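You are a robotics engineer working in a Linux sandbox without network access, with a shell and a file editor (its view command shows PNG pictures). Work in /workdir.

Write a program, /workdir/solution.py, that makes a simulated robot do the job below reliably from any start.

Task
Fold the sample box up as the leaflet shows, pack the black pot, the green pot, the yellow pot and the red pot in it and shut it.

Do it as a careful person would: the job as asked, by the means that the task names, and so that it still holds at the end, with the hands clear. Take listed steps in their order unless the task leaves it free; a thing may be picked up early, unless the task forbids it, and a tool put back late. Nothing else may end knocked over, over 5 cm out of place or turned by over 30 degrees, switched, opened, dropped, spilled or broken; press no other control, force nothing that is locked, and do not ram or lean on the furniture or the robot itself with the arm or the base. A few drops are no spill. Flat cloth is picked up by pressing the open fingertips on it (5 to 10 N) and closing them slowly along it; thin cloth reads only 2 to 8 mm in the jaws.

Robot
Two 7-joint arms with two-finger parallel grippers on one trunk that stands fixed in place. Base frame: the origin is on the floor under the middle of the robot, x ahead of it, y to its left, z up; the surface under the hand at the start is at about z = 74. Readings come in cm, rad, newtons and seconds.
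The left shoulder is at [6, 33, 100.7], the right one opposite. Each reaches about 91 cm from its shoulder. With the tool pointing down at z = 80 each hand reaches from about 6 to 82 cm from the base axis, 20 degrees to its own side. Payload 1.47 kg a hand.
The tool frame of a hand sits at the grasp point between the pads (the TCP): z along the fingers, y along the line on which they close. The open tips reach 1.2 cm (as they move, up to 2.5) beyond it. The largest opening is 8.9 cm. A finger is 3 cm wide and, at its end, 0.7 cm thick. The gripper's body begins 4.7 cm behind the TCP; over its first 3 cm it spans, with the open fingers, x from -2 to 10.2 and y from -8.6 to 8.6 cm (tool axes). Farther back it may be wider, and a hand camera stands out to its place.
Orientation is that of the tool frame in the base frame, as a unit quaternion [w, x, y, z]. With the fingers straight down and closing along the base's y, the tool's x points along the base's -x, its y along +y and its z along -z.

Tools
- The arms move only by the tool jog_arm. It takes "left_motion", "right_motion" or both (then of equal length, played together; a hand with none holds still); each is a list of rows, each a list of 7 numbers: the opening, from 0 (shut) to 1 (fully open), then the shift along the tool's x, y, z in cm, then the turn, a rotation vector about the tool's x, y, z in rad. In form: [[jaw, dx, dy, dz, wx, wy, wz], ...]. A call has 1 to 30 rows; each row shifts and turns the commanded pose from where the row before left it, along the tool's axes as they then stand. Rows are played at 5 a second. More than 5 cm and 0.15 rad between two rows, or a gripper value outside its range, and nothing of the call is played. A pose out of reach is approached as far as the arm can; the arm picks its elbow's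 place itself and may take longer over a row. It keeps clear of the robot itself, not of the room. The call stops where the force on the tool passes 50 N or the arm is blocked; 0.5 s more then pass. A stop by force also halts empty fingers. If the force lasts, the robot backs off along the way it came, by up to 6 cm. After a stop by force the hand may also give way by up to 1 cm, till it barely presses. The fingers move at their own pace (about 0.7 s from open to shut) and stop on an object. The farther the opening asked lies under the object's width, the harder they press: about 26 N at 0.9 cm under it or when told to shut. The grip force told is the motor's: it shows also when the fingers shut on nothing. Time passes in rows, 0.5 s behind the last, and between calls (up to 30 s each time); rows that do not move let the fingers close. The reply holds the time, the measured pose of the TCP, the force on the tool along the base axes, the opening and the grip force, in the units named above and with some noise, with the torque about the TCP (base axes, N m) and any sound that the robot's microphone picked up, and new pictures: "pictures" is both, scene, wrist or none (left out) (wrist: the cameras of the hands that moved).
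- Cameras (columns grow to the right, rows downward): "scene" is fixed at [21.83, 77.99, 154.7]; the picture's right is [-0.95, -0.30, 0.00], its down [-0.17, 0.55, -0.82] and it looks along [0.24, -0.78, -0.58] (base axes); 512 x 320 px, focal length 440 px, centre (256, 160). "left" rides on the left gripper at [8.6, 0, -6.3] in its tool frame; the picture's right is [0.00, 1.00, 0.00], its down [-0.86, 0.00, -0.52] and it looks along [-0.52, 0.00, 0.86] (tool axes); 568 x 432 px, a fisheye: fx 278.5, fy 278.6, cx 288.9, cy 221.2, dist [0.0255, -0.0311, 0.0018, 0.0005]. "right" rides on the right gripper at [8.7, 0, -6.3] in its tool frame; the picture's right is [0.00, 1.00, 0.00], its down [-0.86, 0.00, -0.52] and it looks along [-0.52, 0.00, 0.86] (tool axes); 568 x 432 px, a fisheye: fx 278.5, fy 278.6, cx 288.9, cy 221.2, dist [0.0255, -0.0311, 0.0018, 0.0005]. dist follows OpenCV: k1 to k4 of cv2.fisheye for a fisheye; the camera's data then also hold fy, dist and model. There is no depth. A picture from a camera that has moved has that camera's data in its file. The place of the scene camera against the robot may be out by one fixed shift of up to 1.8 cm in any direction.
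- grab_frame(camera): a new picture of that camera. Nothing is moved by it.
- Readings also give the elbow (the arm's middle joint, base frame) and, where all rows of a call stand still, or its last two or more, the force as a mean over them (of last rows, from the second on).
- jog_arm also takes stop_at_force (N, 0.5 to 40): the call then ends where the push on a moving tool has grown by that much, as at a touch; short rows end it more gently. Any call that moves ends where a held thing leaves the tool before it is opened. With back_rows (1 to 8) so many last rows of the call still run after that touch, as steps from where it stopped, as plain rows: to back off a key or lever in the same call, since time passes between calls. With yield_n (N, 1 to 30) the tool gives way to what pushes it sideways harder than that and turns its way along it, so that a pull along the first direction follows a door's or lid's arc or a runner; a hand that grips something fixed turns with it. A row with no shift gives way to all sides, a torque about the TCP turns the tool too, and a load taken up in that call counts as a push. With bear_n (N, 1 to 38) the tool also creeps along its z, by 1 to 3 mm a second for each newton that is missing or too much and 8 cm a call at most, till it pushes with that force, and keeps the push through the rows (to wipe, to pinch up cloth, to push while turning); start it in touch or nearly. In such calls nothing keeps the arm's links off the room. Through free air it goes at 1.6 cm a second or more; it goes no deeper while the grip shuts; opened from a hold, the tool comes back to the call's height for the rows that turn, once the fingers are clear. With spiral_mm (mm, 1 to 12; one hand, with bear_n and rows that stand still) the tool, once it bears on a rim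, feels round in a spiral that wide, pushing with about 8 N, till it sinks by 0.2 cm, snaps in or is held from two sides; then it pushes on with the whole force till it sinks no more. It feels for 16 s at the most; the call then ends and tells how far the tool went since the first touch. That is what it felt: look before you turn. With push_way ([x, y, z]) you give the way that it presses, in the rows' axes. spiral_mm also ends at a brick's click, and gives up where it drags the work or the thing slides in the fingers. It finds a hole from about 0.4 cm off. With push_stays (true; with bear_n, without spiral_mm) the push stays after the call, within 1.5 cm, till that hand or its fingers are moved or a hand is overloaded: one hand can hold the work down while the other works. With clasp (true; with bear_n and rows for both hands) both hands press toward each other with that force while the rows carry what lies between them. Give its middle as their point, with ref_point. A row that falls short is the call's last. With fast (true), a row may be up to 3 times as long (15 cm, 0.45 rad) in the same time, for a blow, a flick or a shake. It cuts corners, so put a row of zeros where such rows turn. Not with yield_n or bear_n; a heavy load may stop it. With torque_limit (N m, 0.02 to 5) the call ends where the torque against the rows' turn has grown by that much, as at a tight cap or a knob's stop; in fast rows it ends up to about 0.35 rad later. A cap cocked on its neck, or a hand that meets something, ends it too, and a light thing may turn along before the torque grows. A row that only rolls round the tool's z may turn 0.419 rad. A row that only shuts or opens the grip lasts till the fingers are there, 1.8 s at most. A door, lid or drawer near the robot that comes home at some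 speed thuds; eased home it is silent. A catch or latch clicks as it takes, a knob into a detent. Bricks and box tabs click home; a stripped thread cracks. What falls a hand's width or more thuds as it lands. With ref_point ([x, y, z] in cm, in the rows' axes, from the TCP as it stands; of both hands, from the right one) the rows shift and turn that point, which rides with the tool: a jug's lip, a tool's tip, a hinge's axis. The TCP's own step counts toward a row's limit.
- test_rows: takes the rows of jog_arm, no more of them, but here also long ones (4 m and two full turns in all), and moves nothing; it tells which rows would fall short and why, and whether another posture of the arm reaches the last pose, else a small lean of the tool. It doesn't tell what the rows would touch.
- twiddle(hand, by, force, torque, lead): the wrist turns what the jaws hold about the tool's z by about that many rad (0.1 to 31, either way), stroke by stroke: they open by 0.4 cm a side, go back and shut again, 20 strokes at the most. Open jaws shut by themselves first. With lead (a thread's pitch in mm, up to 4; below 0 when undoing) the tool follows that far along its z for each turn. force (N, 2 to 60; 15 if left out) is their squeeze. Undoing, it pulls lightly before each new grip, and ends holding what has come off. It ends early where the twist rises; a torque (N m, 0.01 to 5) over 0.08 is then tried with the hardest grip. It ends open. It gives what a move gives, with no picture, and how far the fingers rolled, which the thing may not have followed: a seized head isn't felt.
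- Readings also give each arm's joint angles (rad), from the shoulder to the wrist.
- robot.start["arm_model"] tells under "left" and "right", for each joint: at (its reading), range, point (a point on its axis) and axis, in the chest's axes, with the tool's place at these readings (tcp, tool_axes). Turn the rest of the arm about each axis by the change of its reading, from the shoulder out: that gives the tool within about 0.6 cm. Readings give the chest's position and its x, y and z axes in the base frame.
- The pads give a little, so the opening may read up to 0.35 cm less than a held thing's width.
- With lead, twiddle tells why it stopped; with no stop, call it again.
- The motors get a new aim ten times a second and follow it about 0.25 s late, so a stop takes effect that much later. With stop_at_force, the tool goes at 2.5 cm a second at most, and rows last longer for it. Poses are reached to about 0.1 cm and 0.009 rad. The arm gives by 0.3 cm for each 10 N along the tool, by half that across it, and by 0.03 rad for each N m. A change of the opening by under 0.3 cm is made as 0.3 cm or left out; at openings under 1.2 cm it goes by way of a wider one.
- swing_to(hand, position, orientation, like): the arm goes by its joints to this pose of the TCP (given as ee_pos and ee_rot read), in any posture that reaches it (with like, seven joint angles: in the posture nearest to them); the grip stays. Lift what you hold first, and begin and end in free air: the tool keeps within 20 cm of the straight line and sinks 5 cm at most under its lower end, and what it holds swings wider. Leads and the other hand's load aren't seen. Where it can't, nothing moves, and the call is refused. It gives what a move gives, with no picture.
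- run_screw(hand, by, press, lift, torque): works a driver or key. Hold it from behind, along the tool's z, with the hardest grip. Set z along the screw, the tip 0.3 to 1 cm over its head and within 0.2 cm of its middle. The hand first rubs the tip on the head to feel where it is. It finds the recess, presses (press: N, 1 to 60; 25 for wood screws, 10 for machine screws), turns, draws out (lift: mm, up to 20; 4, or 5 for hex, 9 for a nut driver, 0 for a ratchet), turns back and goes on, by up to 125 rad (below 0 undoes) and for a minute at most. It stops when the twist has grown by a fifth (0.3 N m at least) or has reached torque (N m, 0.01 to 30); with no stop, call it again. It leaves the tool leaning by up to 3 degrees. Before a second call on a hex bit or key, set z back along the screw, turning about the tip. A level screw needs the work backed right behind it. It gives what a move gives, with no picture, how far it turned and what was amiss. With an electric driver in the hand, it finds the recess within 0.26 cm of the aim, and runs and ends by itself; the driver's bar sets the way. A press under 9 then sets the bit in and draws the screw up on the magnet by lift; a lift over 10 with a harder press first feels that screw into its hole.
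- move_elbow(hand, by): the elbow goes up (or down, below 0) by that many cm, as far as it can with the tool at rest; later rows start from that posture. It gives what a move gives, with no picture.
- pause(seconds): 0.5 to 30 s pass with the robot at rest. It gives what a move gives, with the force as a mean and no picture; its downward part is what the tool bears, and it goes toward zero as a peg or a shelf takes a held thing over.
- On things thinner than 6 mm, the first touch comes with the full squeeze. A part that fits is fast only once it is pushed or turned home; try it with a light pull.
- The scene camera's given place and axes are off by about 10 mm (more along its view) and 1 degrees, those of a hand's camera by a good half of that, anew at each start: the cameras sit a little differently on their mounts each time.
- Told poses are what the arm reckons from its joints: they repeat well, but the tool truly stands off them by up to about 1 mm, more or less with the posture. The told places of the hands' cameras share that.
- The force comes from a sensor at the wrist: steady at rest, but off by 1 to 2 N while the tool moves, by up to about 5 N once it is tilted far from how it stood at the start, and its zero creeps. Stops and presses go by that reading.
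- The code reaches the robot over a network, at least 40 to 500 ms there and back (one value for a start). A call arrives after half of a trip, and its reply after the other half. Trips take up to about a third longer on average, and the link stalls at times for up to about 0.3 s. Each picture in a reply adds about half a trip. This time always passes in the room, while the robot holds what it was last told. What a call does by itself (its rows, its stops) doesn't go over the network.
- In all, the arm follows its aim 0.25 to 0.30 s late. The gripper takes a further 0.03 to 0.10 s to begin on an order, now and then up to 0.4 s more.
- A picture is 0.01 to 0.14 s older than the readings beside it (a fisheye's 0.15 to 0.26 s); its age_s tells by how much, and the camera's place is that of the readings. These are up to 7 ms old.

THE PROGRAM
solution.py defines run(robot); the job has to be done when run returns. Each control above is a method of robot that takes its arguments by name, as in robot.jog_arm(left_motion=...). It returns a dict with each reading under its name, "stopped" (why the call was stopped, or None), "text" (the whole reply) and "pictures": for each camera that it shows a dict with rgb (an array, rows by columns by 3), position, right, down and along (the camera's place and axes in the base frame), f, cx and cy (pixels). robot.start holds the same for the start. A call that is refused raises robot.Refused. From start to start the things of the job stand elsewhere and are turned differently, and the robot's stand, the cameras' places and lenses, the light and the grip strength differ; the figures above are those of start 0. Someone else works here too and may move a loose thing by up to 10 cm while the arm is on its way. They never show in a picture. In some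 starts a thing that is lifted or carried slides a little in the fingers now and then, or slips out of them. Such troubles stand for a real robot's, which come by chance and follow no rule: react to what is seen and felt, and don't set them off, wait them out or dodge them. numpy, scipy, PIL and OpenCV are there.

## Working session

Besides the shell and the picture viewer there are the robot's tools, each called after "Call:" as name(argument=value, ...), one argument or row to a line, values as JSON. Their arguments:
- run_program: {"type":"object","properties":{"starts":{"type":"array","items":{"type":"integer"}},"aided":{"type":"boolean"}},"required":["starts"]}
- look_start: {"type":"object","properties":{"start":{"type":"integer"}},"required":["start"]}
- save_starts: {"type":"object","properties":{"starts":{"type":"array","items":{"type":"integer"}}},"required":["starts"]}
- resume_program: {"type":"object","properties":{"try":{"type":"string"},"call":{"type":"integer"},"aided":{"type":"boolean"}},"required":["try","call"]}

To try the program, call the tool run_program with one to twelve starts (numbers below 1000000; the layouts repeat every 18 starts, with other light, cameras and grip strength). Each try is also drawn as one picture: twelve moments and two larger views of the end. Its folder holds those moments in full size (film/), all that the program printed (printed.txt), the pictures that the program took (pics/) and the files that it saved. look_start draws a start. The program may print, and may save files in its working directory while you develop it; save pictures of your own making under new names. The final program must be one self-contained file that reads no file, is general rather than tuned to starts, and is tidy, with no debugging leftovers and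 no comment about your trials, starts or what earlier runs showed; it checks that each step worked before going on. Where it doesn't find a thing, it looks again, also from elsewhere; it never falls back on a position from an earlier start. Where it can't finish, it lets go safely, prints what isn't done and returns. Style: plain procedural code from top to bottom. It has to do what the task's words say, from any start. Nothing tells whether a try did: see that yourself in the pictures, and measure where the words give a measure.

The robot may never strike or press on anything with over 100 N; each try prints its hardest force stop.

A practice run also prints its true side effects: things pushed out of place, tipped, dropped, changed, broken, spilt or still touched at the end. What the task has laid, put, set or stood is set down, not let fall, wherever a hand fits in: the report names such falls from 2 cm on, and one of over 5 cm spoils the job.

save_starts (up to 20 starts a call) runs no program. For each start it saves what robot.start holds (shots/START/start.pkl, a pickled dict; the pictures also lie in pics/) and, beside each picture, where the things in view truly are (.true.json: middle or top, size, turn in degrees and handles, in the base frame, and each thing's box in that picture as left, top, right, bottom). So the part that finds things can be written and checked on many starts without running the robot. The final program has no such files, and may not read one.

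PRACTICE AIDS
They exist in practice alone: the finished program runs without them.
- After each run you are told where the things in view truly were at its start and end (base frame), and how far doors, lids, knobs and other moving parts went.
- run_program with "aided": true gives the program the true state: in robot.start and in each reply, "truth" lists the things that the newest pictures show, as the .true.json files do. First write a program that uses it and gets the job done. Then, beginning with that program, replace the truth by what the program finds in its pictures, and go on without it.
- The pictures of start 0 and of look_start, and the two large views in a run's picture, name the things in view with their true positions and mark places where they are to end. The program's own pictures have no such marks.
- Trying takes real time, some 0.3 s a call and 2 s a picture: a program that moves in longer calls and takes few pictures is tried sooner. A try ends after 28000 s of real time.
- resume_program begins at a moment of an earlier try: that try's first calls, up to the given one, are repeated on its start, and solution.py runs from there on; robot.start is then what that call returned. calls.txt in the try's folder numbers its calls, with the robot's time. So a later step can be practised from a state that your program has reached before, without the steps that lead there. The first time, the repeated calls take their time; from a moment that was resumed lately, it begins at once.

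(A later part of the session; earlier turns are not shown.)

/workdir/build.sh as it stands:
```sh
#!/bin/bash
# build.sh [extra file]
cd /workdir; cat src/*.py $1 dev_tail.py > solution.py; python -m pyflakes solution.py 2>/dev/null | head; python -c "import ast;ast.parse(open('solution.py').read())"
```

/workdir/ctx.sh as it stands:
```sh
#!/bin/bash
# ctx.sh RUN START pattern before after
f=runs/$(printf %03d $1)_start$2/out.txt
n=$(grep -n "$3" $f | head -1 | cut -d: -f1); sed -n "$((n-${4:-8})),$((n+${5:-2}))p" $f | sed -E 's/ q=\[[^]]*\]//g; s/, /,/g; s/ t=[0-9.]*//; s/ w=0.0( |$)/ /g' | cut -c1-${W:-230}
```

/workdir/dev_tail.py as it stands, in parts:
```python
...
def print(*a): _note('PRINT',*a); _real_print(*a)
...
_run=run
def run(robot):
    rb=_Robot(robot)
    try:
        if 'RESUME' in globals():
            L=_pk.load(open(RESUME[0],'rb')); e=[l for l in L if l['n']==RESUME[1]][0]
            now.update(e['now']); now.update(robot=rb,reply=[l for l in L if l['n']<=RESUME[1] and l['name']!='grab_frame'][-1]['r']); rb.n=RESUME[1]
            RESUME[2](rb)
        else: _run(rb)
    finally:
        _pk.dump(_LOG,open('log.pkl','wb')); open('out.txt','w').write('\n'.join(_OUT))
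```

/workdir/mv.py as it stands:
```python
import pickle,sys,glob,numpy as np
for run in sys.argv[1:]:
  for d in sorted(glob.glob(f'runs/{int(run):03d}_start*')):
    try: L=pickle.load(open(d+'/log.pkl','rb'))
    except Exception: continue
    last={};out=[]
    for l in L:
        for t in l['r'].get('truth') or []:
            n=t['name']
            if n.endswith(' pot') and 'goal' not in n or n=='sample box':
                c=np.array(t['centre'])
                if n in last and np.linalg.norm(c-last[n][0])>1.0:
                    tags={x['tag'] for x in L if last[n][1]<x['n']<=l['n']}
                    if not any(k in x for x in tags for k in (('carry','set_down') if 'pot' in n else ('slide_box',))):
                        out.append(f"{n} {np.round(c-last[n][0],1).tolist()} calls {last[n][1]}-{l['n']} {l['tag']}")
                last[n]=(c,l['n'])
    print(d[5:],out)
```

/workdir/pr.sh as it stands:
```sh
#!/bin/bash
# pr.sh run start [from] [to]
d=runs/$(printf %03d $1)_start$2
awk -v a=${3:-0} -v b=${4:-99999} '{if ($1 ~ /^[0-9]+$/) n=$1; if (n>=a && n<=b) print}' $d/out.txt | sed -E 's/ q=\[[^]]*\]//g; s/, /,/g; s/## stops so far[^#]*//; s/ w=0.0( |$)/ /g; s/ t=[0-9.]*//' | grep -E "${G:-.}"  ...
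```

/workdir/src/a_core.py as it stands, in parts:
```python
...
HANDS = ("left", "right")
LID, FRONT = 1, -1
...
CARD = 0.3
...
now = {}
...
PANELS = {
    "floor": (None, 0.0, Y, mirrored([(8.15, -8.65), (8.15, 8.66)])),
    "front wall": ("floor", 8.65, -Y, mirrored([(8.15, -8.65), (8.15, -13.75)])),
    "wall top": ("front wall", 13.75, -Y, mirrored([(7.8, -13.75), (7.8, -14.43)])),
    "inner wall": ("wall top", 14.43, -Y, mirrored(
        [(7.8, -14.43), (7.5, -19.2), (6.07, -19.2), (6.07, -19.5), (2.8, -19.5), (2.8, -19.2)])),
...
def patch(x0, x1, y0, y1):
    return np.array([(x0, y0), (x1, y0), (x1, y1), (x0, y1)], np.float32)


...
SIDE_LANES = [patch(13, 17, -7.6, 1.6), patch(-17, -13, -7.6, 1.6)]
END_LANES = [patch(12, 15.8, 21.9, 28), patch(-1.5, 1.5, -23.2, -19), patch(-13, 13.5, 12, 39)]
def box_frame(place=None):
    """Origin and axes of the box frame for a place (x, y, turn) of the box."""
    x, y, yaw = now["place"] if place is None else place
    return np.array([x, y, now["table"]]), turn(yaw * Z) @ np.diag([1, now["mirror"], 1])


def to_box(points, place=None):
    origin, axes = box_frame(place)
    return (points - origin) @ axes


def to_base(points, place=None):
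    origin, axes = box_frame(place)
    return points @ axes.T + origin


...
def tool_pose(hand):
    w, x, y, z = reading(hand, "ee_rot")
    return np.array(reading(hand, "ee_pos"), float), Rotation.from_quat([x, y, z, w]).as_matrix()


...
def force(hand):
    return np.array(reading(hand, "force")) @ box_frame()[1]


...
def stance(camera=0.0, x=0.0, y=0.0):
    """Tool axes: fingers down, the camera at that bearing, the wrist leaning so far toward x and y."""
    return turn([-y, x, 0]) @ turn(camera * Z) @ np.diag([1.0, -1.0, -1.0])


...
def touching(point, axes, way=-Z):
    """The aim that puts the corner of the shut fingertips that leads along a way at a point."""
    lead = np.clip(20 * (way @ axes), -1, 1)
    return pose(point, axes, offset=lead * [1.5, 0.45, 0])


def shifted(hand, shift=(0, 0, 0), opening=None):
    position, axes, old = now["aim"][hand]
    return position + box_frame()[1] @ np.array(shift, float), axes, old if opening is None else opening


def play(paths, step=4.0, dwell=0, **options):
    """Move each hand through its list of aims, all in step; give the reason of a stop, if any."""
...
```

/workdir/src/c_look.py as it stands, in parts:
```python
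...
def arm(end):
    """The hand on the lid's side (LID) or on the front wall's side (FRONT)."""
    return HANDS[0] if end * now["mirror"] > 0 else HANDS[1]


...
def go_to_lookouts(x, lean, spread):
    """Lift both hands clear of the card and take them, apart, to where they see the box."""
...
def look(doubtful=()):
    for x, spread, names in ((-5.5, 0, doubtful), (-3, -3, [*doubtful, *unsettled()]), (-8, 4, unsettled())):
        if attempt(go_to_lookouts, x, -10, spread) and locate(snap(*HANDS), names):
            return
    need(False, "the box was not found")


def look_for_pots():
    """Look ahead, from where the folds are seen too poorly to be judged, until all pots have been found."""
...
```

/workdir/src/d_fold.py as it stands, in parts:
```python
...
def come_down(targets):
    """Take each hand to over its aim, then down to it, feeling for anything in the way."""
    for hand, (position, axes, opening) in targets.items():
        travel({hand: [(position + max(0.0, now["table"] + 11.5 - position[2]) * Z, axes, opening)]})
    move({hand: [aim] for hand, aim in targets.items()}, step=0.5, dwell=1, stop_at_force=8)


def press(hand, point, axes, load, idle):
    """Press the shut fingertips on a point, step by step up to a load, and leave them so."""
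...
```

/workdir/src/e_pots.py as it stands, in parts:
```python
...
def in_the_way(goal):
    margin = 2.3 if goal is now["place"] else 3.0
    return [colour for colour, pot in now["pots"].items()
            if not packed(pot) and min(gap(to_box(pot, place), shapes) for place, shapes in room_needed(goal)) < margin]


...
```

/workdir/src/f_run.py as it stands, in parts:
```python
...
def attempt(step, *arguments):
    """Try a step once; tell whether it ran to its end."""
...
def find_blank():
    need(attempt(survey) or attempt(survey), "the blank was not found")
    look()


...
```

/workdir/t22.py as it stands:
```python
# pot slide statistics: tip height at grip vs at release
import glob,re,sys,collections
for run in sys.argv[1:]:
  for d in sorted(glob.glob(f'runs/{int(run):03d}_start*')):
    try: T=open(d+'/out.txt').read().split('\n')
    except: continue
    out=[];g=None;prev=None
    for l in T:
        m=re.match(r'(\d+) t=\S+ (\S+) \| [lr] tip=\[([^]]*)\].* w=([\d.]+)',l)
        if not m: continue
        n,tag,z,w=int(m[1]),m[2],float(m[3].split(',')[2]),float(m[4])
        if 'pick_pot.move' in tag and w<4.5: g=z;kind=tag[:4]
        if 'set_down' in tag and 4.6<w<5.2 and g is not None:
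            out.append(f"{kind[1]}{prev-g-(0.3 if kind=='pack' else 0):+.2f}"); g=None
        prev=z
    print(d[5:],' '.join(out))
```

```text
truly, at the start (base frame, cm): sample box middle [45.7, -18.5, 74.1], turned -165.0 degrees; black pot middle [66.4, -24.6, 75.2], turned 146.0 degrees; sample box inside top [45.8, -18.6, 74.3], turned -165.0 degrees; green pot middle [64.5, 5.4, 75.2], turned -21.0 degrees; yellow pot middle [66.0, -0.9, 75.2], turned -92.0 degrees; red pot middle [62.6, -13.9, 75.2], turned -84.0 degrees; sample box inner wall middle [41.3, -2.1, 74.1], turned to -0.0 degrees (shut 90.0, open 0.0); sample box back wall middle [48.7, -29.3, 74.1], turned to -0.0 degrees (shut 90.0, open 0.0); sample box lid middle [51.5, -39.6, 74.1], turned to 0.0 degrees (shut 90.0, open 0.0); sample box wall top middle [42.0, -4.8, 74.1], turned to -0.0 degrees (shut 90.0, open 0.0); sample box right back ear middle [38.3, -32.0, 74.1], turned to 0.0 degrees (shut 90.0, open 0.0); sample box right lid wing middle [42.2, -42.5, 74.1], turned to 0.0 degrees (shut 90.0, open 0.0); sample box left front ear middle [53.1, -4.8, 74.1], turned to -0.0 degrees (shut 90.0, open 0.0); sample box left back ear middle [59.0, -26.5, 74.1], turned to 0.0 degrees (shut 90.0, open 0.0); sample box left lid wing middle [60.9, -37.4, 74.1], turned to 0.0 degrees (shut 90.0, open 0.0); sample box front wall middle [42.8, -7.6, 74.1], turned to -0.0 degrees (shut 90.0, open 0.0)
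truly, at the end (base frame, cm): sample box inside top [44.8, 8.1, 74.3], turned -179.0 degrees; sample box wall top middle [44.7, 16.7, 79.3], turned to 87.9 degrees (shut 90.0, open 0.0); sample box front wall middle [44.7, 17.0, 76.7], turned to 89.4 degrees (shut 90.0, open 0.0); sample box inner wall middle [44.7, 16.3, 76.8], turned to 91.3 degrees (shut 90.0, open 0.0); sample box lid flap middle [44.7, 15.8, 76.5], turned to 85.2 degrees (shut 90.0, open 0.0); sample box lid middle [44.8, 7.6, 78.9], turned to 94.6 degrees (shut 90.0, open 0.0); sample box right lid wing middle [37.2, 7.8, 76.9], turned to 92.8 degrees (shut 90.0, open 0.0); sample box right side middle [36.6, 8.2, 76.7], turned to 89.7 degrees (shut 90.0, open 0.0); sample box left lid wing middle [52.4, 7.9, 76.9], turned to 91.9 degrees (shut 90.0, open 0.0); sample box left side middle [53.0, 8.4, 76.7], turned to 89.7 degrees (shut 90.0, open 0.0); sample box back wall middle [44.9, -0.5, 76.7], turned to 87.7 degrees (shut 90.0, open 0.0)
truly, parts that move: sample box inner wall turns from 90 (shut) to 0 (open) degrees: -0 at the start, -0 to 132.3 on the way, 91.3 at the end; sample box back wall turns from 90 (shut) to 0 (open) degrees: -0 at the start, -1.1 to 90.5 on the way, 87.7 at the end; sample box lid turns from 90 (shut) to 0 (open) degrees: 0 at the start, -0.2 to 94.6 on the way, 94.6 at the end; sample box wall top turns from 90 (shut) to 0 (open) degrees: -0 at the start, -0.6 to 89.7 on the way, 87.9 at the end; sample box right back ear turns from 90 (shut) to 0 (open) degrees: 0 at the start, -25.7 to 163.3 on the way, 90.5 at the end; sample box right lid wing turns from 90 (shut) to 0 (open) degrees: 0 at the start, -0.1 to 161.5 on the way, 92.8 at the end; sample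 box left front ear turns from 90 (shut) to 0 (open) degrees: -0 at the start, -24.5 to 165 on the way, 89.6 at the end; sample box left back ear turns from 90 (shut) to 0 (open) degrees: 0 at the start, -24.4 to 164.4 on the way, 91.5 at the end
The box is folded, packed and shut.

start 325: the program ran to its end; ended at 985 s after 423 calls; force stops 0; side effects: none; picture: runs/075_start325/film.png
truly, at the start (base frame, cm): sample box middle [34.7, -13.6, 74.1], turned -6.0 degrees; black pot middle [54.8, -4.4, 75.2], turned -26.0 degrees; sample box inside top [34.8, -13.5, 74.3], turned -6.0 degrees; green pot middle [50.2, 19.9, 75.2], turned 35.0 degrees; yellow pot middle [55.1, 7.9, 75.2], turned -29.0 degrees; red pot middle [54.4, -12.2, 75.2], turned 117.0 degrees; sample box right side middle [45.4, -14.7, 74.1], turned to -0.0 degrees (shut 90.0, open 0.0); sample box right front ear middle [44.3, -25.9, 74.1], turned to -0.0 degrees (shut 90.0, open 0.0); sample box front wall middle [33.6, -24.8, 74.1], turned to -0.0 degrees (shut 90.0, open 0.0); sample box wall top middle [33.3, -27.7, 74.1], turned to -0.0 degrees (shut 90.0, open 0.0); sample box right back ear middle [46.5, -3.6, 74.1], turned to 0.0 degrees (shut 90.0, open 0.0); sample box inner wall middle [33.0, -30.5, 74.1], turned to -0.0 degrees (shut 90.0, open 0.0); sample box back wall middle [35.9, -2.5, 74.1], turned to -0.0 degrees (shut 90.0, open 0.0); sample box left side middle [24.1, -12.5, 74.1], turned to -0.0 degrees (shut 90.0, open 0.0); sample box lid flap middle [38.0, 18.4, 74.1], turned to 0.0 degrees (shut 90.0, open 0.0); sample box lid middle [37.0, 8.2, 74.1], turned to 0.0 degrees (shut 90.0, open 0.0)
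truly, at the end (base frame, cm): sample box inside top [39.5, -5.8, 74.3], turned 0.0 degrees; sample box wall top middle [39.5, -14.3, 79.3], turned to 88.8 degrees (shut 90.0, open 0.0); sample box front wall middle [39.5, -14.7, 76.7], turned to 89.4 degrees (shut 90.0, open 0.0); sample box inner wall middle [39.5, -13.9, 76.7], turned to 90.4 degrees (shut 90.0, open 0.0); sample box lid flap middle [39.5, -13.5, 76.5], turned to 85.1 degrees (shut 90.0, open 0.0); sample box lid middle [39.5, -5.3, 78.9], turned to 94.6 degrees (shut 90.0, open 0.0); sample box left side middle [31.4, -6.0, 76.7], turned to 89.7 degrees (shut 90.0, open 0.0); sample box right lid wing middle [47.1, -5.5, 76.9], turned to 95.0 degrees (shut 90.0, open 0.0); sample box right side middle [47.7, -6.0, 76.7], turned to 89.7 degrees (shut 90.0, open 0.0); sample box back wall middle [39.5, 2.8, 76.7], turned to 87.7 degrees (shut 90.0, open 0.0); sample box leaflet middle [71.0, 1.9, 87.3], turned -91.0 degrees
truly, parts that move: sample box right side turns from 90 (shut) to 0 (open) degrees: -0 at the start, -0 to 145.2 on the way, 89.7 at the end; sample box right front ear turns from 90 (shut) to 0 (open) degrees: -0 at the start, -25.2 to 163.6 on the way, 89.6 at the end; sample box front wall turns from 90 (shut) to 0 (open) degrees: -0 at the start, -0.2 to 90.6 on the way, 89.4 at the end; sample box wall top turns from 90 (shut) to 0 (open) degrees: -0 at the start, -0 to 90.4 on the way, 88.8 at the end; sample box right back ear turns from 90 (shut) to 0 (open) degrees: 0 at the start, -25.2 to 161.6 on the way, 90 at the end; sample box inner wall turns from 90 (shut) to 0 (open) degrees: -0 at the start, -0 to 128 on the way, 90.4 at the end; sample box back wall turns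 from 90 (shut) to 0 (open) degrees: -0 at the start, -0.8 to 90.5 on the way, 87.7 at the end; sample box left side turns from 90 (shut) to 0 (open) degrees: -0 at the start, -0.1 to 142.6 on the way, 89.7 at the end
put_aside: the yellow pot was not caught
The box is folded, packed and shut.

start 327: the program ran to its end; ended at 864 s after 352 calls; force stops 0; side effects: none; picture: runs/075_start327/film.png
truly, at the start (base frame, cm): sample box middle [35.7, -0.2, 74.1], turned -160.0 degrees; black pot middle [55.9, 1.4, 75.2], turned 150.0 degrees; sample box inside top [35.7, -0.4, 74.3], turned -160.0 degrees; green pot middle [58.6, 11.6, 75.2], turned -14.0 degrees; yellow pot middle [54.6, 21.2, 75.2], turned 19.0 degrees; red pot middle [58.2, -12.2, 75.2], turned 171.0 degrees; sample box left front ear middle [41.8, 14.0, 74.1], turned to -0.0 degrees (shut 90.0, open 0.0); sample box back wall middle [39.5, -10.8, 74.1], turned to -0.0 degrees (shut 90.0, open 0.0); sample box lid middle [43.2, -20.8, 74.1], turned to 0.0 degrees (shut 90.0, open 0.0); sample box left back ear middle [49.6, -7.0, 74.1], turned to 0.0 degrees (shut 90.0, open 0.0); sample box left lid wing middle [52.4, -17.8, 74.1], turned to 0.0 degrees (shut 90.0, open 0.0); sample box inner wall middle [29.8, 15.7, 74.1], turned to -0.0 degrees (shut 90.0, open 0.0); sample box wall top middle [30.8, 13.0, 74.1], turned to -0.0 degrees (shut 90.0, open 0.0); sample box front wall middle [31.8, 10.3, 74.1], turned to -0.0 degrees (shut 90.0, open 0.0); sample box right back ear middle [29.5, -14.4, 74.1], turned to 0.0 degrees (shut 90.0, open 0.0); sample box left side middle [45.7, 3.5, 74.1], turned to -0.0 degrees (shut 90.0, open 0.0)
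truly, at the end (base frame, cm): sample box middle [39.7, 5.8, 74.1], turned -180.0 degrees; sample box inside top [39.7, 5.6, 74.3], turned -180.0 degrees; sample box wall top middle [39.7, 14.2, 79.3], turned to 87.6 degrees (shut 90.0, open 0.0); sample box front wall middle [39.7, 14.5, 76.7], turned to 89.4 degrees (shut 90.0, open 0.0); sample box inner wall middle [39.7, 13.8, 76.8], turned to 91.6 degrees (shut 90.0, open 0.0); sample box lid flap middle [39.7, 13.3, 76.5], turned to 85.1 degrees (shut 90.0, open 0.0); sample box lid middle [39.7, 5.1, 78.9], turned to 94.6 degrees (shut 90.0, open 0.0); sample box right lid wing middle [32.1, 5.4, 76.9], turned to 92.1 degrees (shut 90.0, open 0.0); sample box right side middle [31.5, 5.8, 76.7], turned to 89.7 degrees (shut 90.0, open 0.0); sample box left lid wing middle [47.2, 5.4, 76.9], turned to 94.1 degrees (shut 90.0, open 0.0); sample box left side middle [47.9, 5.8, 76.7], turned to 89.7 degrees (shut 90.0, open 0.0); sample box back wall middle [39.7, -3.0, 76.7], turned to 87.7 degrees (shut 90.0, open 0.0); sample box leaflet middle [73.8, 9.3, 87.3], turned -90.0 degrees
truly, parts that move: sample box left front ear turns from 90 (shut) to 0 (open) degrees: -0 at the start, -24.8 to 162.3 on the way, 89.6 at the end; sample box back wall turns from 90 (shut) to 0 (open) degrees: -0 at the start, -1.1 to 90.5 on the way, 87.7 at the end; sample box lid turns from 90 (shut) to 0 (open) degrees: 0 at the start, -0.3 to 94.6 on the way, 94.6 at the end; sample box left back ear turns from 90 (shut) to 0 (open) degrees: 0 at the start, -24.8 to 160.7 on the way, 90.1 at the end; sample box left lid wing turns from 90 (shut) to 0 (open) degrees: 0 at the start, 0 to 164.1 on the way, 94.1 at the end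; sample box inner wall turns from 90 (shut) to 0 (open) degrees: -0 at the start, -0 to 130.3 on the way, 91.6 at the end; sample box wall top turns from 90 (shut) to 0 (open) degrees: -0 at the start, -0.4 to 89.3 on the way, 87.6 at the end; sample box front wall turns from 90 (shut) to 0 (open) degrees: -0 at the start, -0.1 to 90.5 on the way, 89.4 at the end
The box is folded, packed and shut.

start 337: the program ran to its end; ended at 942 s after 381 calls; force stops 0; side effects: none; picture: runs/075_start337/film.png
truly, at the start (base frame, cm): sample box middle [36.3, -13.9, 74.1], turned -162.0 degrees; black pot middle [43.8, 9.2, 75.2], turned 62.0 degrees; sample box inside top [36.4, -14.0, 74.3], turned -162.0 degrees; green pot middle [50.7, 16.6, 75.2], turned 127.0 degrees; yellow pot middle [57.4, -2.9, 75.2], turned -96.0 degrees; red pot middle [56.7, -14.2, 75.2], turned 106.0 degrees; sample box left front ear middle [42.9, 0.2, 74.1], turned to -0.0 degrees (shut 90.0, open 0.0); sample box back wall middle [39.9, -24.5, 74.1], turned to -0.0 degrees (shut 90.0, open 0.0); sample box left back ear middle [50.0, -21.1, 74.1], turned to 0.0 degrees (shut 90.0, open 0.0); sample box inner wall middle [31.0, 2.2, 74.1], turned to -0.0 degrees (shut 90.0, open 0.0); sample box wall top middle [31.9, -0.5, 74.1], turned to -0.0 degrees (shut 90.0, open 0.0); sample box left side middle [46.5, -10.5, 74.1], turned to -0.0 degrees (shut 90.0, open 0.0); sample box right back ear middle [29.7, -27.8, 74.1], turned to 0.0 degrees (shut 90.0, open 0.0); sample box lid middle [43.3, -34.7, 74.1], turned to 0.0 degrees (shut 90.0, open 0.0); sample box front wall middle [32.8, -3.2, 74.1], turned to -0.0 degrees (shut 90.0, open 0.0);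 sample box right side middle [26.2, -17.2, 74.1], turned to -0.0 degrees (shut 90.0, open 0.0)
truly, at the end (base frame, cm): sample box inside top [39.8, 3.8, 74.3], turned -180.0 degrees; sample box wall top middle [39.8, 12.3, 79.3], turned to 88.0 degrees (shut 90.0, open 0.0); sample box front wall middle [39.8, 12.7, 76.7], turned to 89.4 degrees (shut 90.0, open 0.0); sample box inner wall middle [39.8, 11.9, 76.8], turned to 91.1 degrees (shut 90.0, open 0.0); sample box lid flap middle [39.8, 11.5, 76.5], turned to 85.1 degrees (shut 90.0, open 0.0); sample box lid middle [39.8, 3.3, 78.9], turned to 94.6 degrees (shut 90.0, open 0.0); sample box right lid wing middle [32.3, 3.5, 76.9], turned to 94.4 degrees (shut 90.0, open 0.0); sample box right side middle [31.7, 3.9, 76.7], turned to 89.7 degrees (shut 90.0, open 0.0); sample box left lid wing middle [47.4, 3.5, 76.9], turned to 92.5 degrees (shut 90.0, open 0.0); sample box left side middle [48.0, 4.0, 76.7], turned to 89.7 degrees (shut 90.0, open 0.0); sample box back wall middle [39.8, -4.8, 76.7], turned to 87.7 degrees (shut 90.0, open 0.0); sample box leaflet middle [73.5, -4.1, 87.3], turned -93.0 degrees
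truly, parts that move: sample box left front ear turns from 90 (shut) to 0 (open) degrees: -0 at the start, -27.9 to 164.8 on the way, 89.6 at the end; sample box back wall turns from 90 (shut) to 0 (open) degrees: -0 at the start, -0.9 to 90.5 on the way, 87.7 at the end; sample box left back ear turns from 90 (shut) to 0 (open) degrees: 0 at the start, -27.9 to 162.7 on the way, 90.8 at the end; sample box inner wall turns from 90 (shut) to 0 (open) degrees: -0 at the start, -0 to 129.5 on the way, 91.1 at the end; sample box wall top turns from 90 (shut) to 0 (open) degrees: -0 at the start, -0.4 to 90.1 on the way, 88 at the end; sample box left side turns from 90 (shut) to 0 (open) degrees: -0 at the start, -0 to 146.2 on the way, 89.7 at the end; sample box right back ear turns from 90 (shut) to 0 (open) degrees: 0 at the start, -19.1 to 163.9 on the way, 89.6 at the end; sample box lid turns from 90 (shut) to 0 (open) degrees: 0 at the start, -1.3 to 94.6 on the way, 94.6 at the end
The box is folded, packed and shut.

start 338: the program ran to its end; ended at 984 s after 367 calls; force stops 0; side effects: none; picture: runs/075_start338/film.png
truly, at the start (base frame, cm): sample box middle [50.5, -0.4, 74.1], turned 39.0 degrees; black pot middle [69.9, 11.7, 75.2], turned -139.0 degrees; sample box inside top [50.4, -0.3, 74.3], turned 39.0 degrees; green pot middle [70.6, 4.1, 75.2], turned 155.0 degrees; yellow pot middle [74.0, -8.3, 75.2], turned 20.0 degrees; red pot middle [71.5, -14.5, 75.2], turned -86.0 degrees; sample box back wall middle [43.4, 8.4, 74.1], turned to -0.0 degrees (shut 90.0, open 0.0); sample box lid middle [36.7, 16.7, 74.1], turned to -0.0 degrees (shut 90.0, open 0.0); sample box right lid wing middle [44.1,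 23.0, 74.1], turned to 0.0 degrees (shut 90.0, open 0.0); sample box right back ear middle [51.8, 15.0, 74.1], turned to 0.0 degrees (shut 90.0, open 0.0); sample box left front ear middle [49.2, -15.9, 74.1], turned to -0.0 degrees (shut 90.0, open 0.0); sample box left side middle [42.1, -7.1, 74.1], turned to 0.0 degrees (shut 90.0, open 0.0); sample box left lid wing middle [29.0, 10.9, 74.1], turned to 0.0 degrees (shut 90.0, open 0.0); sample box left back ear middle [35.1, 1.6, 74.1], turned to 0.0 degrees (shut 90.0, open 0.0); sample box lid flap middle [30.3, 24.7, 74.1], turned to -0.0 degrees (shut 90.0, open 0.0); sample box right side middle [58.8, 6.3, 74.1], turned to -0.0 degrees (shut 90.0, open 0.0)
truly, at the end (base frame, cm): sample box inside top [49.3, -5.7, 74.3], turned 0.0 degrees; sample box wall top middle [49.2, -14.3, 79.3], turned to 88.0 degrees (shut 90.0, open 0.0); sample box front wall middle [49.2, -14.6, 76.7], turned to 89.4 degrees (shut 90.0, open 0.0); sample box inner wall middle [49.2, -13.9, 76.8], turned to 91.1 degrees (shut 90.0, open 0.0); sample box lid flap middle [49.2, -13.4, 76.5], turned to 85.1 degrees (shut 90.0, open 0.0); sample box lid middle [49.3, -5.2, 78.9], turned to 94.6 degrees (shut 90.0, open 0.0); sample box left lid wing middle [41.6, -5.4, 76.9], turned to 91.0 degrees (shut 90.0, open 0.0); sample box left side middle [41.1, -5.9, 76.7], turned to 89.7 degrees (shut 90.0, open 0.0); sample box right lid wing middle [56.8, -5.5, 76.9], turned to 94.1 degrees (shut 90.0, open 0.0); sample box right side middle [57.4, -6.0, 76.7], turned to 89.7 degrees (shut 90.0, open 0.0); sample box back wall middle [49.3, 2.9, 76.7], turned to 87.7 degrees (shut 90.0, open 0.0)
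truly, parts that move: sample box back wall turns from 90 (shut) to 0 (open) degrees: -0 at the start, -0.9 to 90.5 on the way, 87.7 at the end; sample box lid turns from 90 (shut) to 0 (open) degrees: -0 at the start, -0.5 to 94.6 on the way, 94.6 at the end; sample box right lid wing turns from 90 (shut) to 0 (open) degrees: 0 at the start, 0 to 163.4 on the way, 94.1 at the end; sample box right back ear turns from 90 (shut) to 0 (open) degrees: 0 at the start, -23.8 to 162 on the way, 90.5 at the end; sample box left front ear turns from 90 (shut) to 0 (open) degrees: -0 at the start, -21.7 to 161.8 on the way, 89.6 at the end; sample box left side turns from 90 (shut) to 0 (open) degrees: 0 at the start, -0.1 to 143.9 on the way, 89.7 at the end; sample box left lid wing turns from 90 (shut) to 0 (open) degrees: 0 at the start, -0.1 to 157.8 on the way, 91 at the end; sample box left back ear turns from 90 (shut) to 0 (open) degrees: 0 at the start, -21.7 to 164.8 on the way, 92.1 at the end
The box is folded, packed and shut.

start 341: the program ran to its end; ended at 1008 s after 395 calls; force stops 1, the hardest at 50 N; side effects: none; picture: runs/075_start341/film.png
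truly, at the start (base frame, cm): sample box middle [44.5, -11.1, 74.1], turned 153.0 degrees; black pot middle [51.6, 14.6, 75.2], turned -137.0 degrees; sample box inside top [44.4, -11.2, 74.3], turned 153.0 degrees; green pot middle [66.6, -2.3, 75.2], turned 9.0 degrees; yellow pot middle [47.0, 28.6, 75.2], turned 152.0 degrees; red pot middle [65.7, -13.6, 75.2], turned 30.0 degrees; sample box back wall middle [39.5, -21.1, 74.1], turned to -0.0 degrees (shut 90.0, open 0.0); sample box left side middle [54.1, -15.9, 74.1], turned to -0.0 degrees (shut 90.0, open 0.0); sample box right side middle [34.9, -6.3, 74.1], turned to -0.0 degrees (shut 90.0, open 0.0); sample box left back ear middle [49.1, -25.9, 74.1], turned to 0.0 degrees (shut 90.0, open 0.0); sample box right back ear middle [30.0, -16.3, 74.1], turned to 0.0 degrees (shut 90.0, open 0.0); sample box front wall middle [49.6, -1.0, 74.1], turned to -0.0 degrees (shut 90.0, open 0.0); sample box wall top middle [50.8, 1.5, 74.1], turned to -0.0 degrees (shut 90.0, open 0.0); sample box left front ear middle [59.1, -5.8, 74.1], turned to -0.0 degrees (shut 90.0, open 0.0); sample box right front ear middle [40.0, 3.8, 74.1], turned to -0.0 degrees (shut 90.0, open 0.0); sample box lid middle [34.7, -30.7, 74.1], turned to 0.0 degrees (shut 90.0, open 0.0)
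truly, at the end (base frame, cm): sample box inside top [39.0, 5.7, 74.3], turned -179.0 degrees; sample box wall top middle [38.9, 14.3, 79.3], turned to 87.6 degrees (shut 90.0, open 0.0); sample box front wall middle [38.9, 14.6, 76.7], turned to 89.4 degrees (shut 90.0, open 0.0); sample box inner wall middle [38.9, 13.9, 76.8], turned to 91.6 degrees (shut 90.0, open 0.0); sample box lid flap middle [38.9, 13.4, 76.5], turned to 85.2 degrees (shut 90.0, open 0.0); sample box lid middle [39.0, 5.2, 78.9], turned to 94.6 degrees (shut 90.0, open 0.0); sample box right lid wing middle [31.4, 5.3, 76.9], turned to 92.6 degrees (shut 90.0, open 0.0); sample box right side middle [30.9, 5.8, 76.7], turned to 89.7 degrees (shut 90.0, open 0.0); sample box left lid wing middle [46.6, 5.6, 76.9], turned to 94.1 degrees (shut 90.0, open 0.0); sample box left side middle [47.2, 6.0, 76.7], turned to 89.7 degrees (shut 90.0, open 0.0); sample box back wall middle [39.2, -2.8, 76.7], turned to 87.7 degrees (shut 90.0, open 0.0)
truly, parts that move: sample box back wall turns from 90 (shut) to 0 (open) degrees: -0 at the start, -0.9 to 90.5 on the way, 87.7 at the end; sample box left side turns from 90 (shut) to 0 (open) degrees: -0 at the start, -0 to 145.1 on the way, 89.7 at the end; sample box right side turns from 90 (shut) to 0 (open) degrees: -0 at the start, -0.1 to 144.1 on the way, 89.7 at the end; sample box left back ear turns from 90 (shut) to 0 (open) degrees: 0 at the start, -24.9 to 161.9 on the way, 90.5 at the end; sample box right back ear turns from 90 (shut) to 0 (open) degrees: 0 at the start, -22.1 to 164.7 on the way, 91.9 at the end; sample box front wall turns from 90 (shut) to 0 (open) degrees: -0 at the start, -0.2 to 90.6 on the way, 89.4 at the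 end; sample box wall top turns from 90 (shut) to 0 (open) degrees: -0 at the start, -0.2 to 89.5 on the way, 87.6 at the end; sample box left front ear turns from 90 (shut) to 0 (open) degrees: -0 at the start, -24.9 to 164 on the way, 89.6 at the end
fold_wing: a move was stopped (stopped in row 7 (right hand): the force on the tool passed its limit at 50 N (the readings are from after the stop); the commanded pose is now the measured one)
The box is folded, packed and shut.
```

```bash
cd /workdir && W=210 ./ctx.sh 75 341 'passed its limit' 12 26
```

```text
208 work.look.snap TRUE sR=89 eRF=90 eLF=90 eRB=92 fw=89 wt=88 iw=91 box=[38.9,6.0],180.0
209 work.look.snap TRUE sR=89 eRF=90 eLF=90 eRB=92 fw=89 wt=88 iw=91 box=[38.9,6.0],180.0
   FIT [38.89,6.06,-0.1] 467 0.92 fw=90 wt=90 iw=90 ns=89 nfe=99 nbe=90 fs=89 ffe=91 fbe=88 0.8s 
210 hold_down.come_down.travel | r tip=[-11.85,22.91,9.06] e=[0.1,0.1,0.0] F=[0.2,0.2,0.2] 
211 hold_down.come_down.travel | l tip=[5.53,21.4,9.23] e=[-0.0,-0.0,-0.0] F=[-0.2,0.4,-0.5] 
212 hold_down.come_down.move | l tip=[5.56,21.28,1.89] e=[0.0,0.1,-0.0] F=[-0.2,0.5,-0.2] | r tip=[-11.83,22.94,2.14] e=[0.2,0.1,-0.1] F=[0.1,-0.1,0.2] 
213 hold_down.press.move | l tip=[5.39,21.01,0.52] e=[0.3,-0.2,1.4] F=[-3.2,-3.6,19.7] 
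214 hold_down.press.move | l tip=[5.38,21.01,0.47] e=[0.6,-0.6,2.4] F=[-3.0,-2.9,32.0] 
215 hold_down.press.move | l tip=[5.37,21.01,0.45] e=[0.7,-0.7,2.8] F=[-4.9,-4.3,38.3] 
216 lift_edge.feel_edge.move | r tip=[-11.84,22.92,0.3] e=[0.3,0.2,0.2] F=[0.3,2.1,7.9] 
217 lift_edge.feel_edge.move | r tip=[-14.01,22.87,0.15] e=[0.2,0.1,-0.0] F=[0.0,0.0,-0.1] 
218 lift_edge.feel_edge.move | r tip=[-13.41,22.91,0.14] e=[-0.4,-0.0,-0.2] F=[-15.5,-2.0,4.6] 
219 lift_edge.feel_edge.move | r tip=[-13.38,22.92,0.04] e=[-0.0,0.1,0.1] F=[-1.1,0.6,0.0] STOP stopped in row 7 (right hand): the force on the tool passed its limit at 50 N (the readings are from after the
PRINT fold_wing: a move was stopped (stopped in row 7 (right hand): the force on the tool passed its limit at 50 N (the readings are from after the stop); the commanded pose is now the measured one)
220 work.attempt.let_go | r tip=[-13.44,22.97,10.96] e=[-0.1,-0.1,-0.0] F=[-0.3,0.0,0.0] 
221 work.attempt.let_go | l tip=[5.45,21.02,10.87] e=[0.0,-0.0,-0.1] F=[-0.3,0.2,-0.3] 
222 attempt.go_to_lookouts.travel | l tip=[-5.44,-9.98,18.86] e=[0.1,-0.0,-0.1] F=[-0.4,0.2,-0.5] | r tip=[-5.56,20.01,18.96] e=[-0.1,-0.0,-0.0] F=[-0.2,-0.1,-0.2] 
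223 work.look.snap TRUE sR=89 eRF=90 eLF=90 eRB=92 fw=89 wt=88 iw=91 box=[39.0,6.0],180.0
224 work.look.snap TRUE sR=89 eRF=90 eLF=90 eRB=92 fw=89 wt=88 iw=91 box=[39.0,6.0],180.0
   FIT [38.96,6.06,-0.1] 456 0.9 fw=90 wt=90 iw=90 ns=89 nfe=99 nbe=90 fs=89 ffe=91 fbe=87 0.5s 
225 hold_down.come_down.travel | r tip=[-12.05,23.05,9.0] e=[-0.1,-0.1,-0.1] F=[-0.1,0.1,0.2] 
226 hold_down.come_down.travel | l tip=[5.53,21.45,9.04] e=[0.0,-0.1,-0.2] F=[-0.3,0.4,-0.4] 
227 hold_down.come_down.travel | l tip=[5.62,21.38,9.27] e=[0.1,-0.0,0.0] F=[-0.2,0.4,-0.6] 
228 hold_down.come_down.move | l tip=[5.49,21.31,1.91] e=[-0.0,0.1,-0.0] F=[-0.1,0.3,-0.3] | r tip=[-12.0,22.96,2.13] e=[-0.0,0.0,-0.1] F=[-0.2,0.2,0.3] 
229 hold_down.press.move | l tip=[5.3,21.08,0.49] e=[0.2,-0.2,1.3] F=[-5.4,-4.3,19.6] 
230 hold_down.press.move | l tip=[5.3,21.07,0.45] e=[0.5,-0.6,2.4] F=[-5.4,-3.7,31.6] 
231 hold_down.press.move | l tip=[5.34,21.07,0.44] e=[0.7,-0.7,2.7] F=[-4.7,-2.9,36.7] 
232 lift_edge.feel_edge.move | r tip=[-12.03,22.92,0.28] e=[0.1,0.2,0.2] F=[-1.3,0.5,8.5] 
233 lift_edge.feel_edge.move | r tip=[-14.23,22.97,0.11] e=[-0.0,0.0,-0.1] F=[-0.1,0.0,0.0] 
234 lift_edge.feel_edge.move | r tip=[-13.42,22.96,0.14] e=[-0.5,-0.1,-0.1] F=[-10.7,-0.4,2.5] 
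235 lift_edge.feel_edge.move | r tip=[-13.44,22.91,0.02] e=[-0.1,0.1,0.1] F=[-4.9,0.0,6.3] 
236 fold_panel.lift_edge.move | r tip=[-13.41,22.93,0.06] e=[-1.1,-0.2,-0.3] F=[-21.8,-1.2,3.4] 
237 fold_panel.lift_edge.move | r tip=[-11.92,23.08,3.26] e=[-0.6,-0.1,0.1] F=[-17.5,4.2,11.9] 
238 fold_panel.lift_edge.move | r tip=[-13.93,22.95,2.82] e=[-0.0,0.0,-0.1] F=[0.2,-0.1,0.1] 
239 fold_panel.push_up.move | r tip=[-9.95,26.52,2.98] e=[-0.3,0.1,-0.1] F=[-4.0,-1.6,0.9] 
240 fold_inward.fold_panel.move | r tip=[-6.17,25.96,1.06] e=[0.1,0.1,0.2] F=[-0.1,0.2,4.4] 
241 fold_inward.fold_panel.wait
242 fold_inward.fold_panel.move | r tip=[-10.68,26.91,2.83] e=[-0.0,0.0,-0.0] F=[-0.1,-0.3,0.4] 
243 attempt.go_to_lookouts.travel | l tip=[-5.51,-10.08,18.98] e=[-0.0,0.1,-0.0] F=[-0.2,0.1,0.0] | r tip=[-5.63,19.94,18.92] e=[-0.1,0.1,-0.1] F=[0.1,-0.2,-0.1] 
```

```bash
cd /workdir && W=190 G="roll_front.sq|pinch|lock_front" ./pr.sh 75 321; python mv.py 75; python t22.py 75
```

```text
148 fold_front.roll_front.squeeze | r tip=[3.99,-10.16,5.81] e=[-0.0,-0.0,0.0] F=[1.7,0.4,1.3] w=7.52
149 fold_front.roll_front.squeeze | r tip=[4.02,-7.13,4.84] e=[0.0,-0.0,0.1] F=[1.0,-0.3,2.6] w=4.44
150 fold_front.roll_front.squeeze | r tip=[3.96,-6.89,3.25] e=[-0.0,0.0,0.0] F=[-0.3,1.0,2.3] w=4.16
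151 fold_front.roll_front.squeeze | r tip=[4.05,-6.88,1.83] e=[0.0,0.2,-0.1] F=[0.6,5.1,-1.3] w=3.76
152 fold_front.roll_front.squeeze | r tip=[4.04,-7.29,1.14] e=[0.0,0.2,0.0] F=[1.3,4.6,1.2] w=2.8
153 fold_front.pinch_front.squeeze | r tip=[3.82,-8.39,1.03] e=[-0.2,0.0,-0.4] F=[-0.4,3.9,-4.2] w=0.92
154 fold_front.lock_front.move | l tip=[-5.49,-8.39,7.15] e=[0.1,-0.1,-0.0] F=[0.2,0.4,0.5] 
155 fold_front.lock_front.move | l tip=[-5.48,-8.39,6.28] e=[0.1,-0.1,-0.0] F=[0.0,0.3,0.6] 
156 lock_front.press.move | l tip=[-5.59,-8.4,5.74] e=[0.2,-0.5,1.1] F=[-0.6,1.0,18.0] 
157 lock_front.press.move | l tip=[-5.59,-8.4,5.72] e=[0.3,-0.7,1.6] F=[-0.4,1.0,24.9] 
158 fold_front.lock_front.squeeze | r tip=[3.93,-8.4,1.13] e=[-0.1,0.0,-0.3] F=[0.4,1.3,0.5] w=1.36
159 fold_front.lock_front.squeeze | r tip=[3.94,-8.42,1.12] e=[-0.1,-0.0,-0.3] F=[0.6,-0.2,-0.3] w=1.08
160 lock_front.press.move | l tip=[-5.55,-8.39,5.61] e=[0.3,-0.5,1.1] F=[0.0,1.4,19.4] 
161 lock_front.press.move | l tip=[-5.55,-8.39,5.6] e=[0.4,-0.8,1.8] F=[0.2,1.8,27.8] 
162 lock_front.press.move | l tip=[-5.55,-8.4,5.59] e=[0.5,-0.9,2.0] F=[0.4,2.1,32.6] 
163 fold_front.lock_front.squeeze | r tip=[3.9,-8.41,1.14] e=[-0.1,0.0,-0.3] F=[0.2,0.5,-0.1] w=1.28
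164 fold_front.lock_front.squeeze | r tip=[3.93,-8.45,1.15] e=[-0.1,-0.0,-0.3] F=[0.8,-0.3,-0.1] w=0.96 ## heard: click,click
165 lock_front.press.move | l tip=[-5.54,-8.34,5.51] e=[0.3,-0.5,1.1] F=[0.5,0.7,17.2] 
166 lock_front.press.move | l tip=[-5.54,-8.34,5.48] e=[0.5,-0.9,1.9] F=[0.9,1.2,30.7] 
167 fold_front.lock_front.move | r tip=[3.93,-8.42,1.26] e=[-0.1,-0.0,-0.2] F=[0.2,0.6,0.0] w=3.96
168 fold_front.lock_front.move | l tip=[-5.54,3.87,11.11] e=[0.0,-0.1,0.0] F=[0.2,0.1,0.6] 
169 fold_front.lock_front.move | r tip=[4.11,-8.39,10.89] e=[-0.1,0.0,-0.1] F=[0.4,-0.2,0.1] w=6.96
075_start318 []
075_start319 ['black pot [-2.1, 5.3, 0.0] calls 27-28 put_aside.pick_pot.move']
075_start320 ['black pot [-6.6, -2.7, 0.0] calls 268-269 pack_pot.pick_pot.move']
075_start321 []
075_start322 ['green pot [-4.3, -3.7, 0.0] calls 267-268 pack_pot.pick_pot.move']
075_start323 []
075_start324 []
075_start325 ['yellow pot [-0.2, 7.1, 0.0] calls 75-76 put_aside.pick_pot.move', 'yellow pot [0.0, 1.6, 0.0] calls 76-77 put_aside.pick_pot.move']
075_start327 []
075_start337 []
075_start338 []
075_start341 []
075_start318 a+0.05 a-0.00 a-0.00 a-0.01
075_start319 u-0.01 u+0.01 a+0.02 a-0.01 a+0.01 a+0.04
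075_start320 u-0.01 a-0.00 a-0.02 a+0.01 a-0.00
075_start321 a-0.03 a-0.00 a+0.00 a-0.02
075_start322 a-0.03 a+0.02 a-0.01 a-0.00
075_start323 u-0.01 a+0.01 a-0.02 a+0.01 a+0.38
075_start324 u+0.03 a-0.02 a+0.00 a+0.01 a+0.00
075_start325 u-0.02 u-0.01 u+0.04 u-0.01 a-0.03 a-0.03 a+0.02 a+0.05
075_start327 u+0.00 a-0.04 a-0.02 a+0.26 a-0.01
075_start337 u+0.02 u+0.00 a+0.01 a+0.00 a+0.22 a+0.31
075_start338 u+0.00 a-0.01 a+0.03 a+0.03 a-0.01
075_start341 u-0.01 u-0.03 a+0.03 a-0.00 a-0.02 a+0.01
```

```bash
cd /workdir && cat > dev_prelude.py <<'F'
_LAY={0:(45.7,-18.5),1:(34.7,-13.6),2:(46.2,-13.4),3:(35.7,-0.2),4:(39.1,-7.7),5:(44.7,-10.9),6:(43.3,0.1),7:(39.3,-18.8),8:(53.3,-1.5),9:(47.1,-9.7),10:(44.6,6.8),11:(42.7,-3.5),12:(39.5,-10.8),13:(36.3,-13.9),14:(50.5,-0.4),15:(36.5,7.3),16:(50.8,-6.3),17:(44.5,-11.1)}
def _drag(goal):
    for _ in range(3):
        pts={arm(FRONT):np.array([0,-7.0,CARD]),arm(LID):np.array([0,18.0,CARD])}
        ax={arm(FRONT):stance(0,0,-10),arm(LID):stance(0,0,10)}
        come_down({h:touching(p+1.2*Z,ax[h]) for h,p in pts.items()})
        for h,p in pts.items(): press(h,p,ax[h],12,force(h)[2])
        rel={h:(to_box(now['aim'][h][0]),box_frame()[1].T@now['aim'][h][1]) for h in pts}
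        places=np.linspace(now['place'],goal,25)
        stop=play({h:[(to_base(rel[h][0],pl),box_frame(pl)[1]@rel[h][1],0.0) for pl in places] for h in pts},step=1,dwell=2)
        old=now['place']; now['place']=np.array(goal)
        play({h:[shifted(h,8*Z)] for h in pts})
        look()
        print('dragged',stop,np.round(old,1),goal,np.round(now['place'],1))
        if np.abs((now['place']-goal)/[1.5,2,4]).max()<1: break
def _prelude(robot):
    now.update(robot=robot, reply=robot.start, clicks=0, holding=None, table=74.0, mirror=1,
               place=np.array([45.0, 0.0, 0.0]), angles=dict.fromkeys(PANELS, 0.0),
               mounts={hand: np.zeros(6) for hand in HANDS})
    now["arm model"] = robot.start["arm_model"]
    now["aim"] = {hand: (*tool_pose(hand), 0.0) for hand in HANDS}
    find_blank()
    k=min(_LAY,key=lambda k:np.linalg.norm(now['place'][:2]-_LAY[k]))
    d,y,yaw=_GOALS[k]; goal=(round(float(now['edge']+d),1),y,yaw)
    lanes=SIDE_LANES[:],END_LANES[:]; SIDE_LANES[:]=[patch(0,1,0,1)]; END_LANES[:]=[]
    for _ in range(8):
        look_for_pots(); w=in_the_way(goal)
        if not w: break
        attempt(put_aside,w[0],goal)
    SIDE_LANES[:],END_LANES[:]=lanes
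    _drag(goal)
    go_to_lookouts(-2,-10,4)
    s=robot.start
    for h in HANDS:
        try: r=robot.swing_to(hand=h,position=list(s[h+'_ee_pos']),orientation=list(s[h+'_ee_rot']),like=list(s[h+'_joint angles']))
        except robot.Refused as e: print('refused',e)
    r=robot.jog_arm(left_motion=[[1,0,0,0,0,0,0]]*5,right_motion=[[1,0,0,0,0,0,0]]*5)
    robot.start={**s,**r}; now.clear()
    print('PRELUDE DONE, call',robot.n)
F
python - <<'E'
s=open('/workdir/dev_tail.py').read()
s=s.replace("        else: _run(rb)\n","        else:\n            if '_GOALS' in globals(): _prelude(rb)\n            _run(rb)\n")
open('/workdir/dev_tail.py','w').write(s)
E
cat > pre.sh <<'F'
#!/bin/bash
# pre.sh '{layout:(x-edge,y,yaw),..}'
cd /workdir; (cat dev_prelude.py; echo "_GOALS=$1") > tmp/x.py; ./build.sh tmp/x.py
F
chmod +x pre.sh; ./pre.sh '{4:(17,5,-38),8:(20,-19,-35),3:(16,8,-38),0:(19,-19,38)}'
```

```text
(no output)
```

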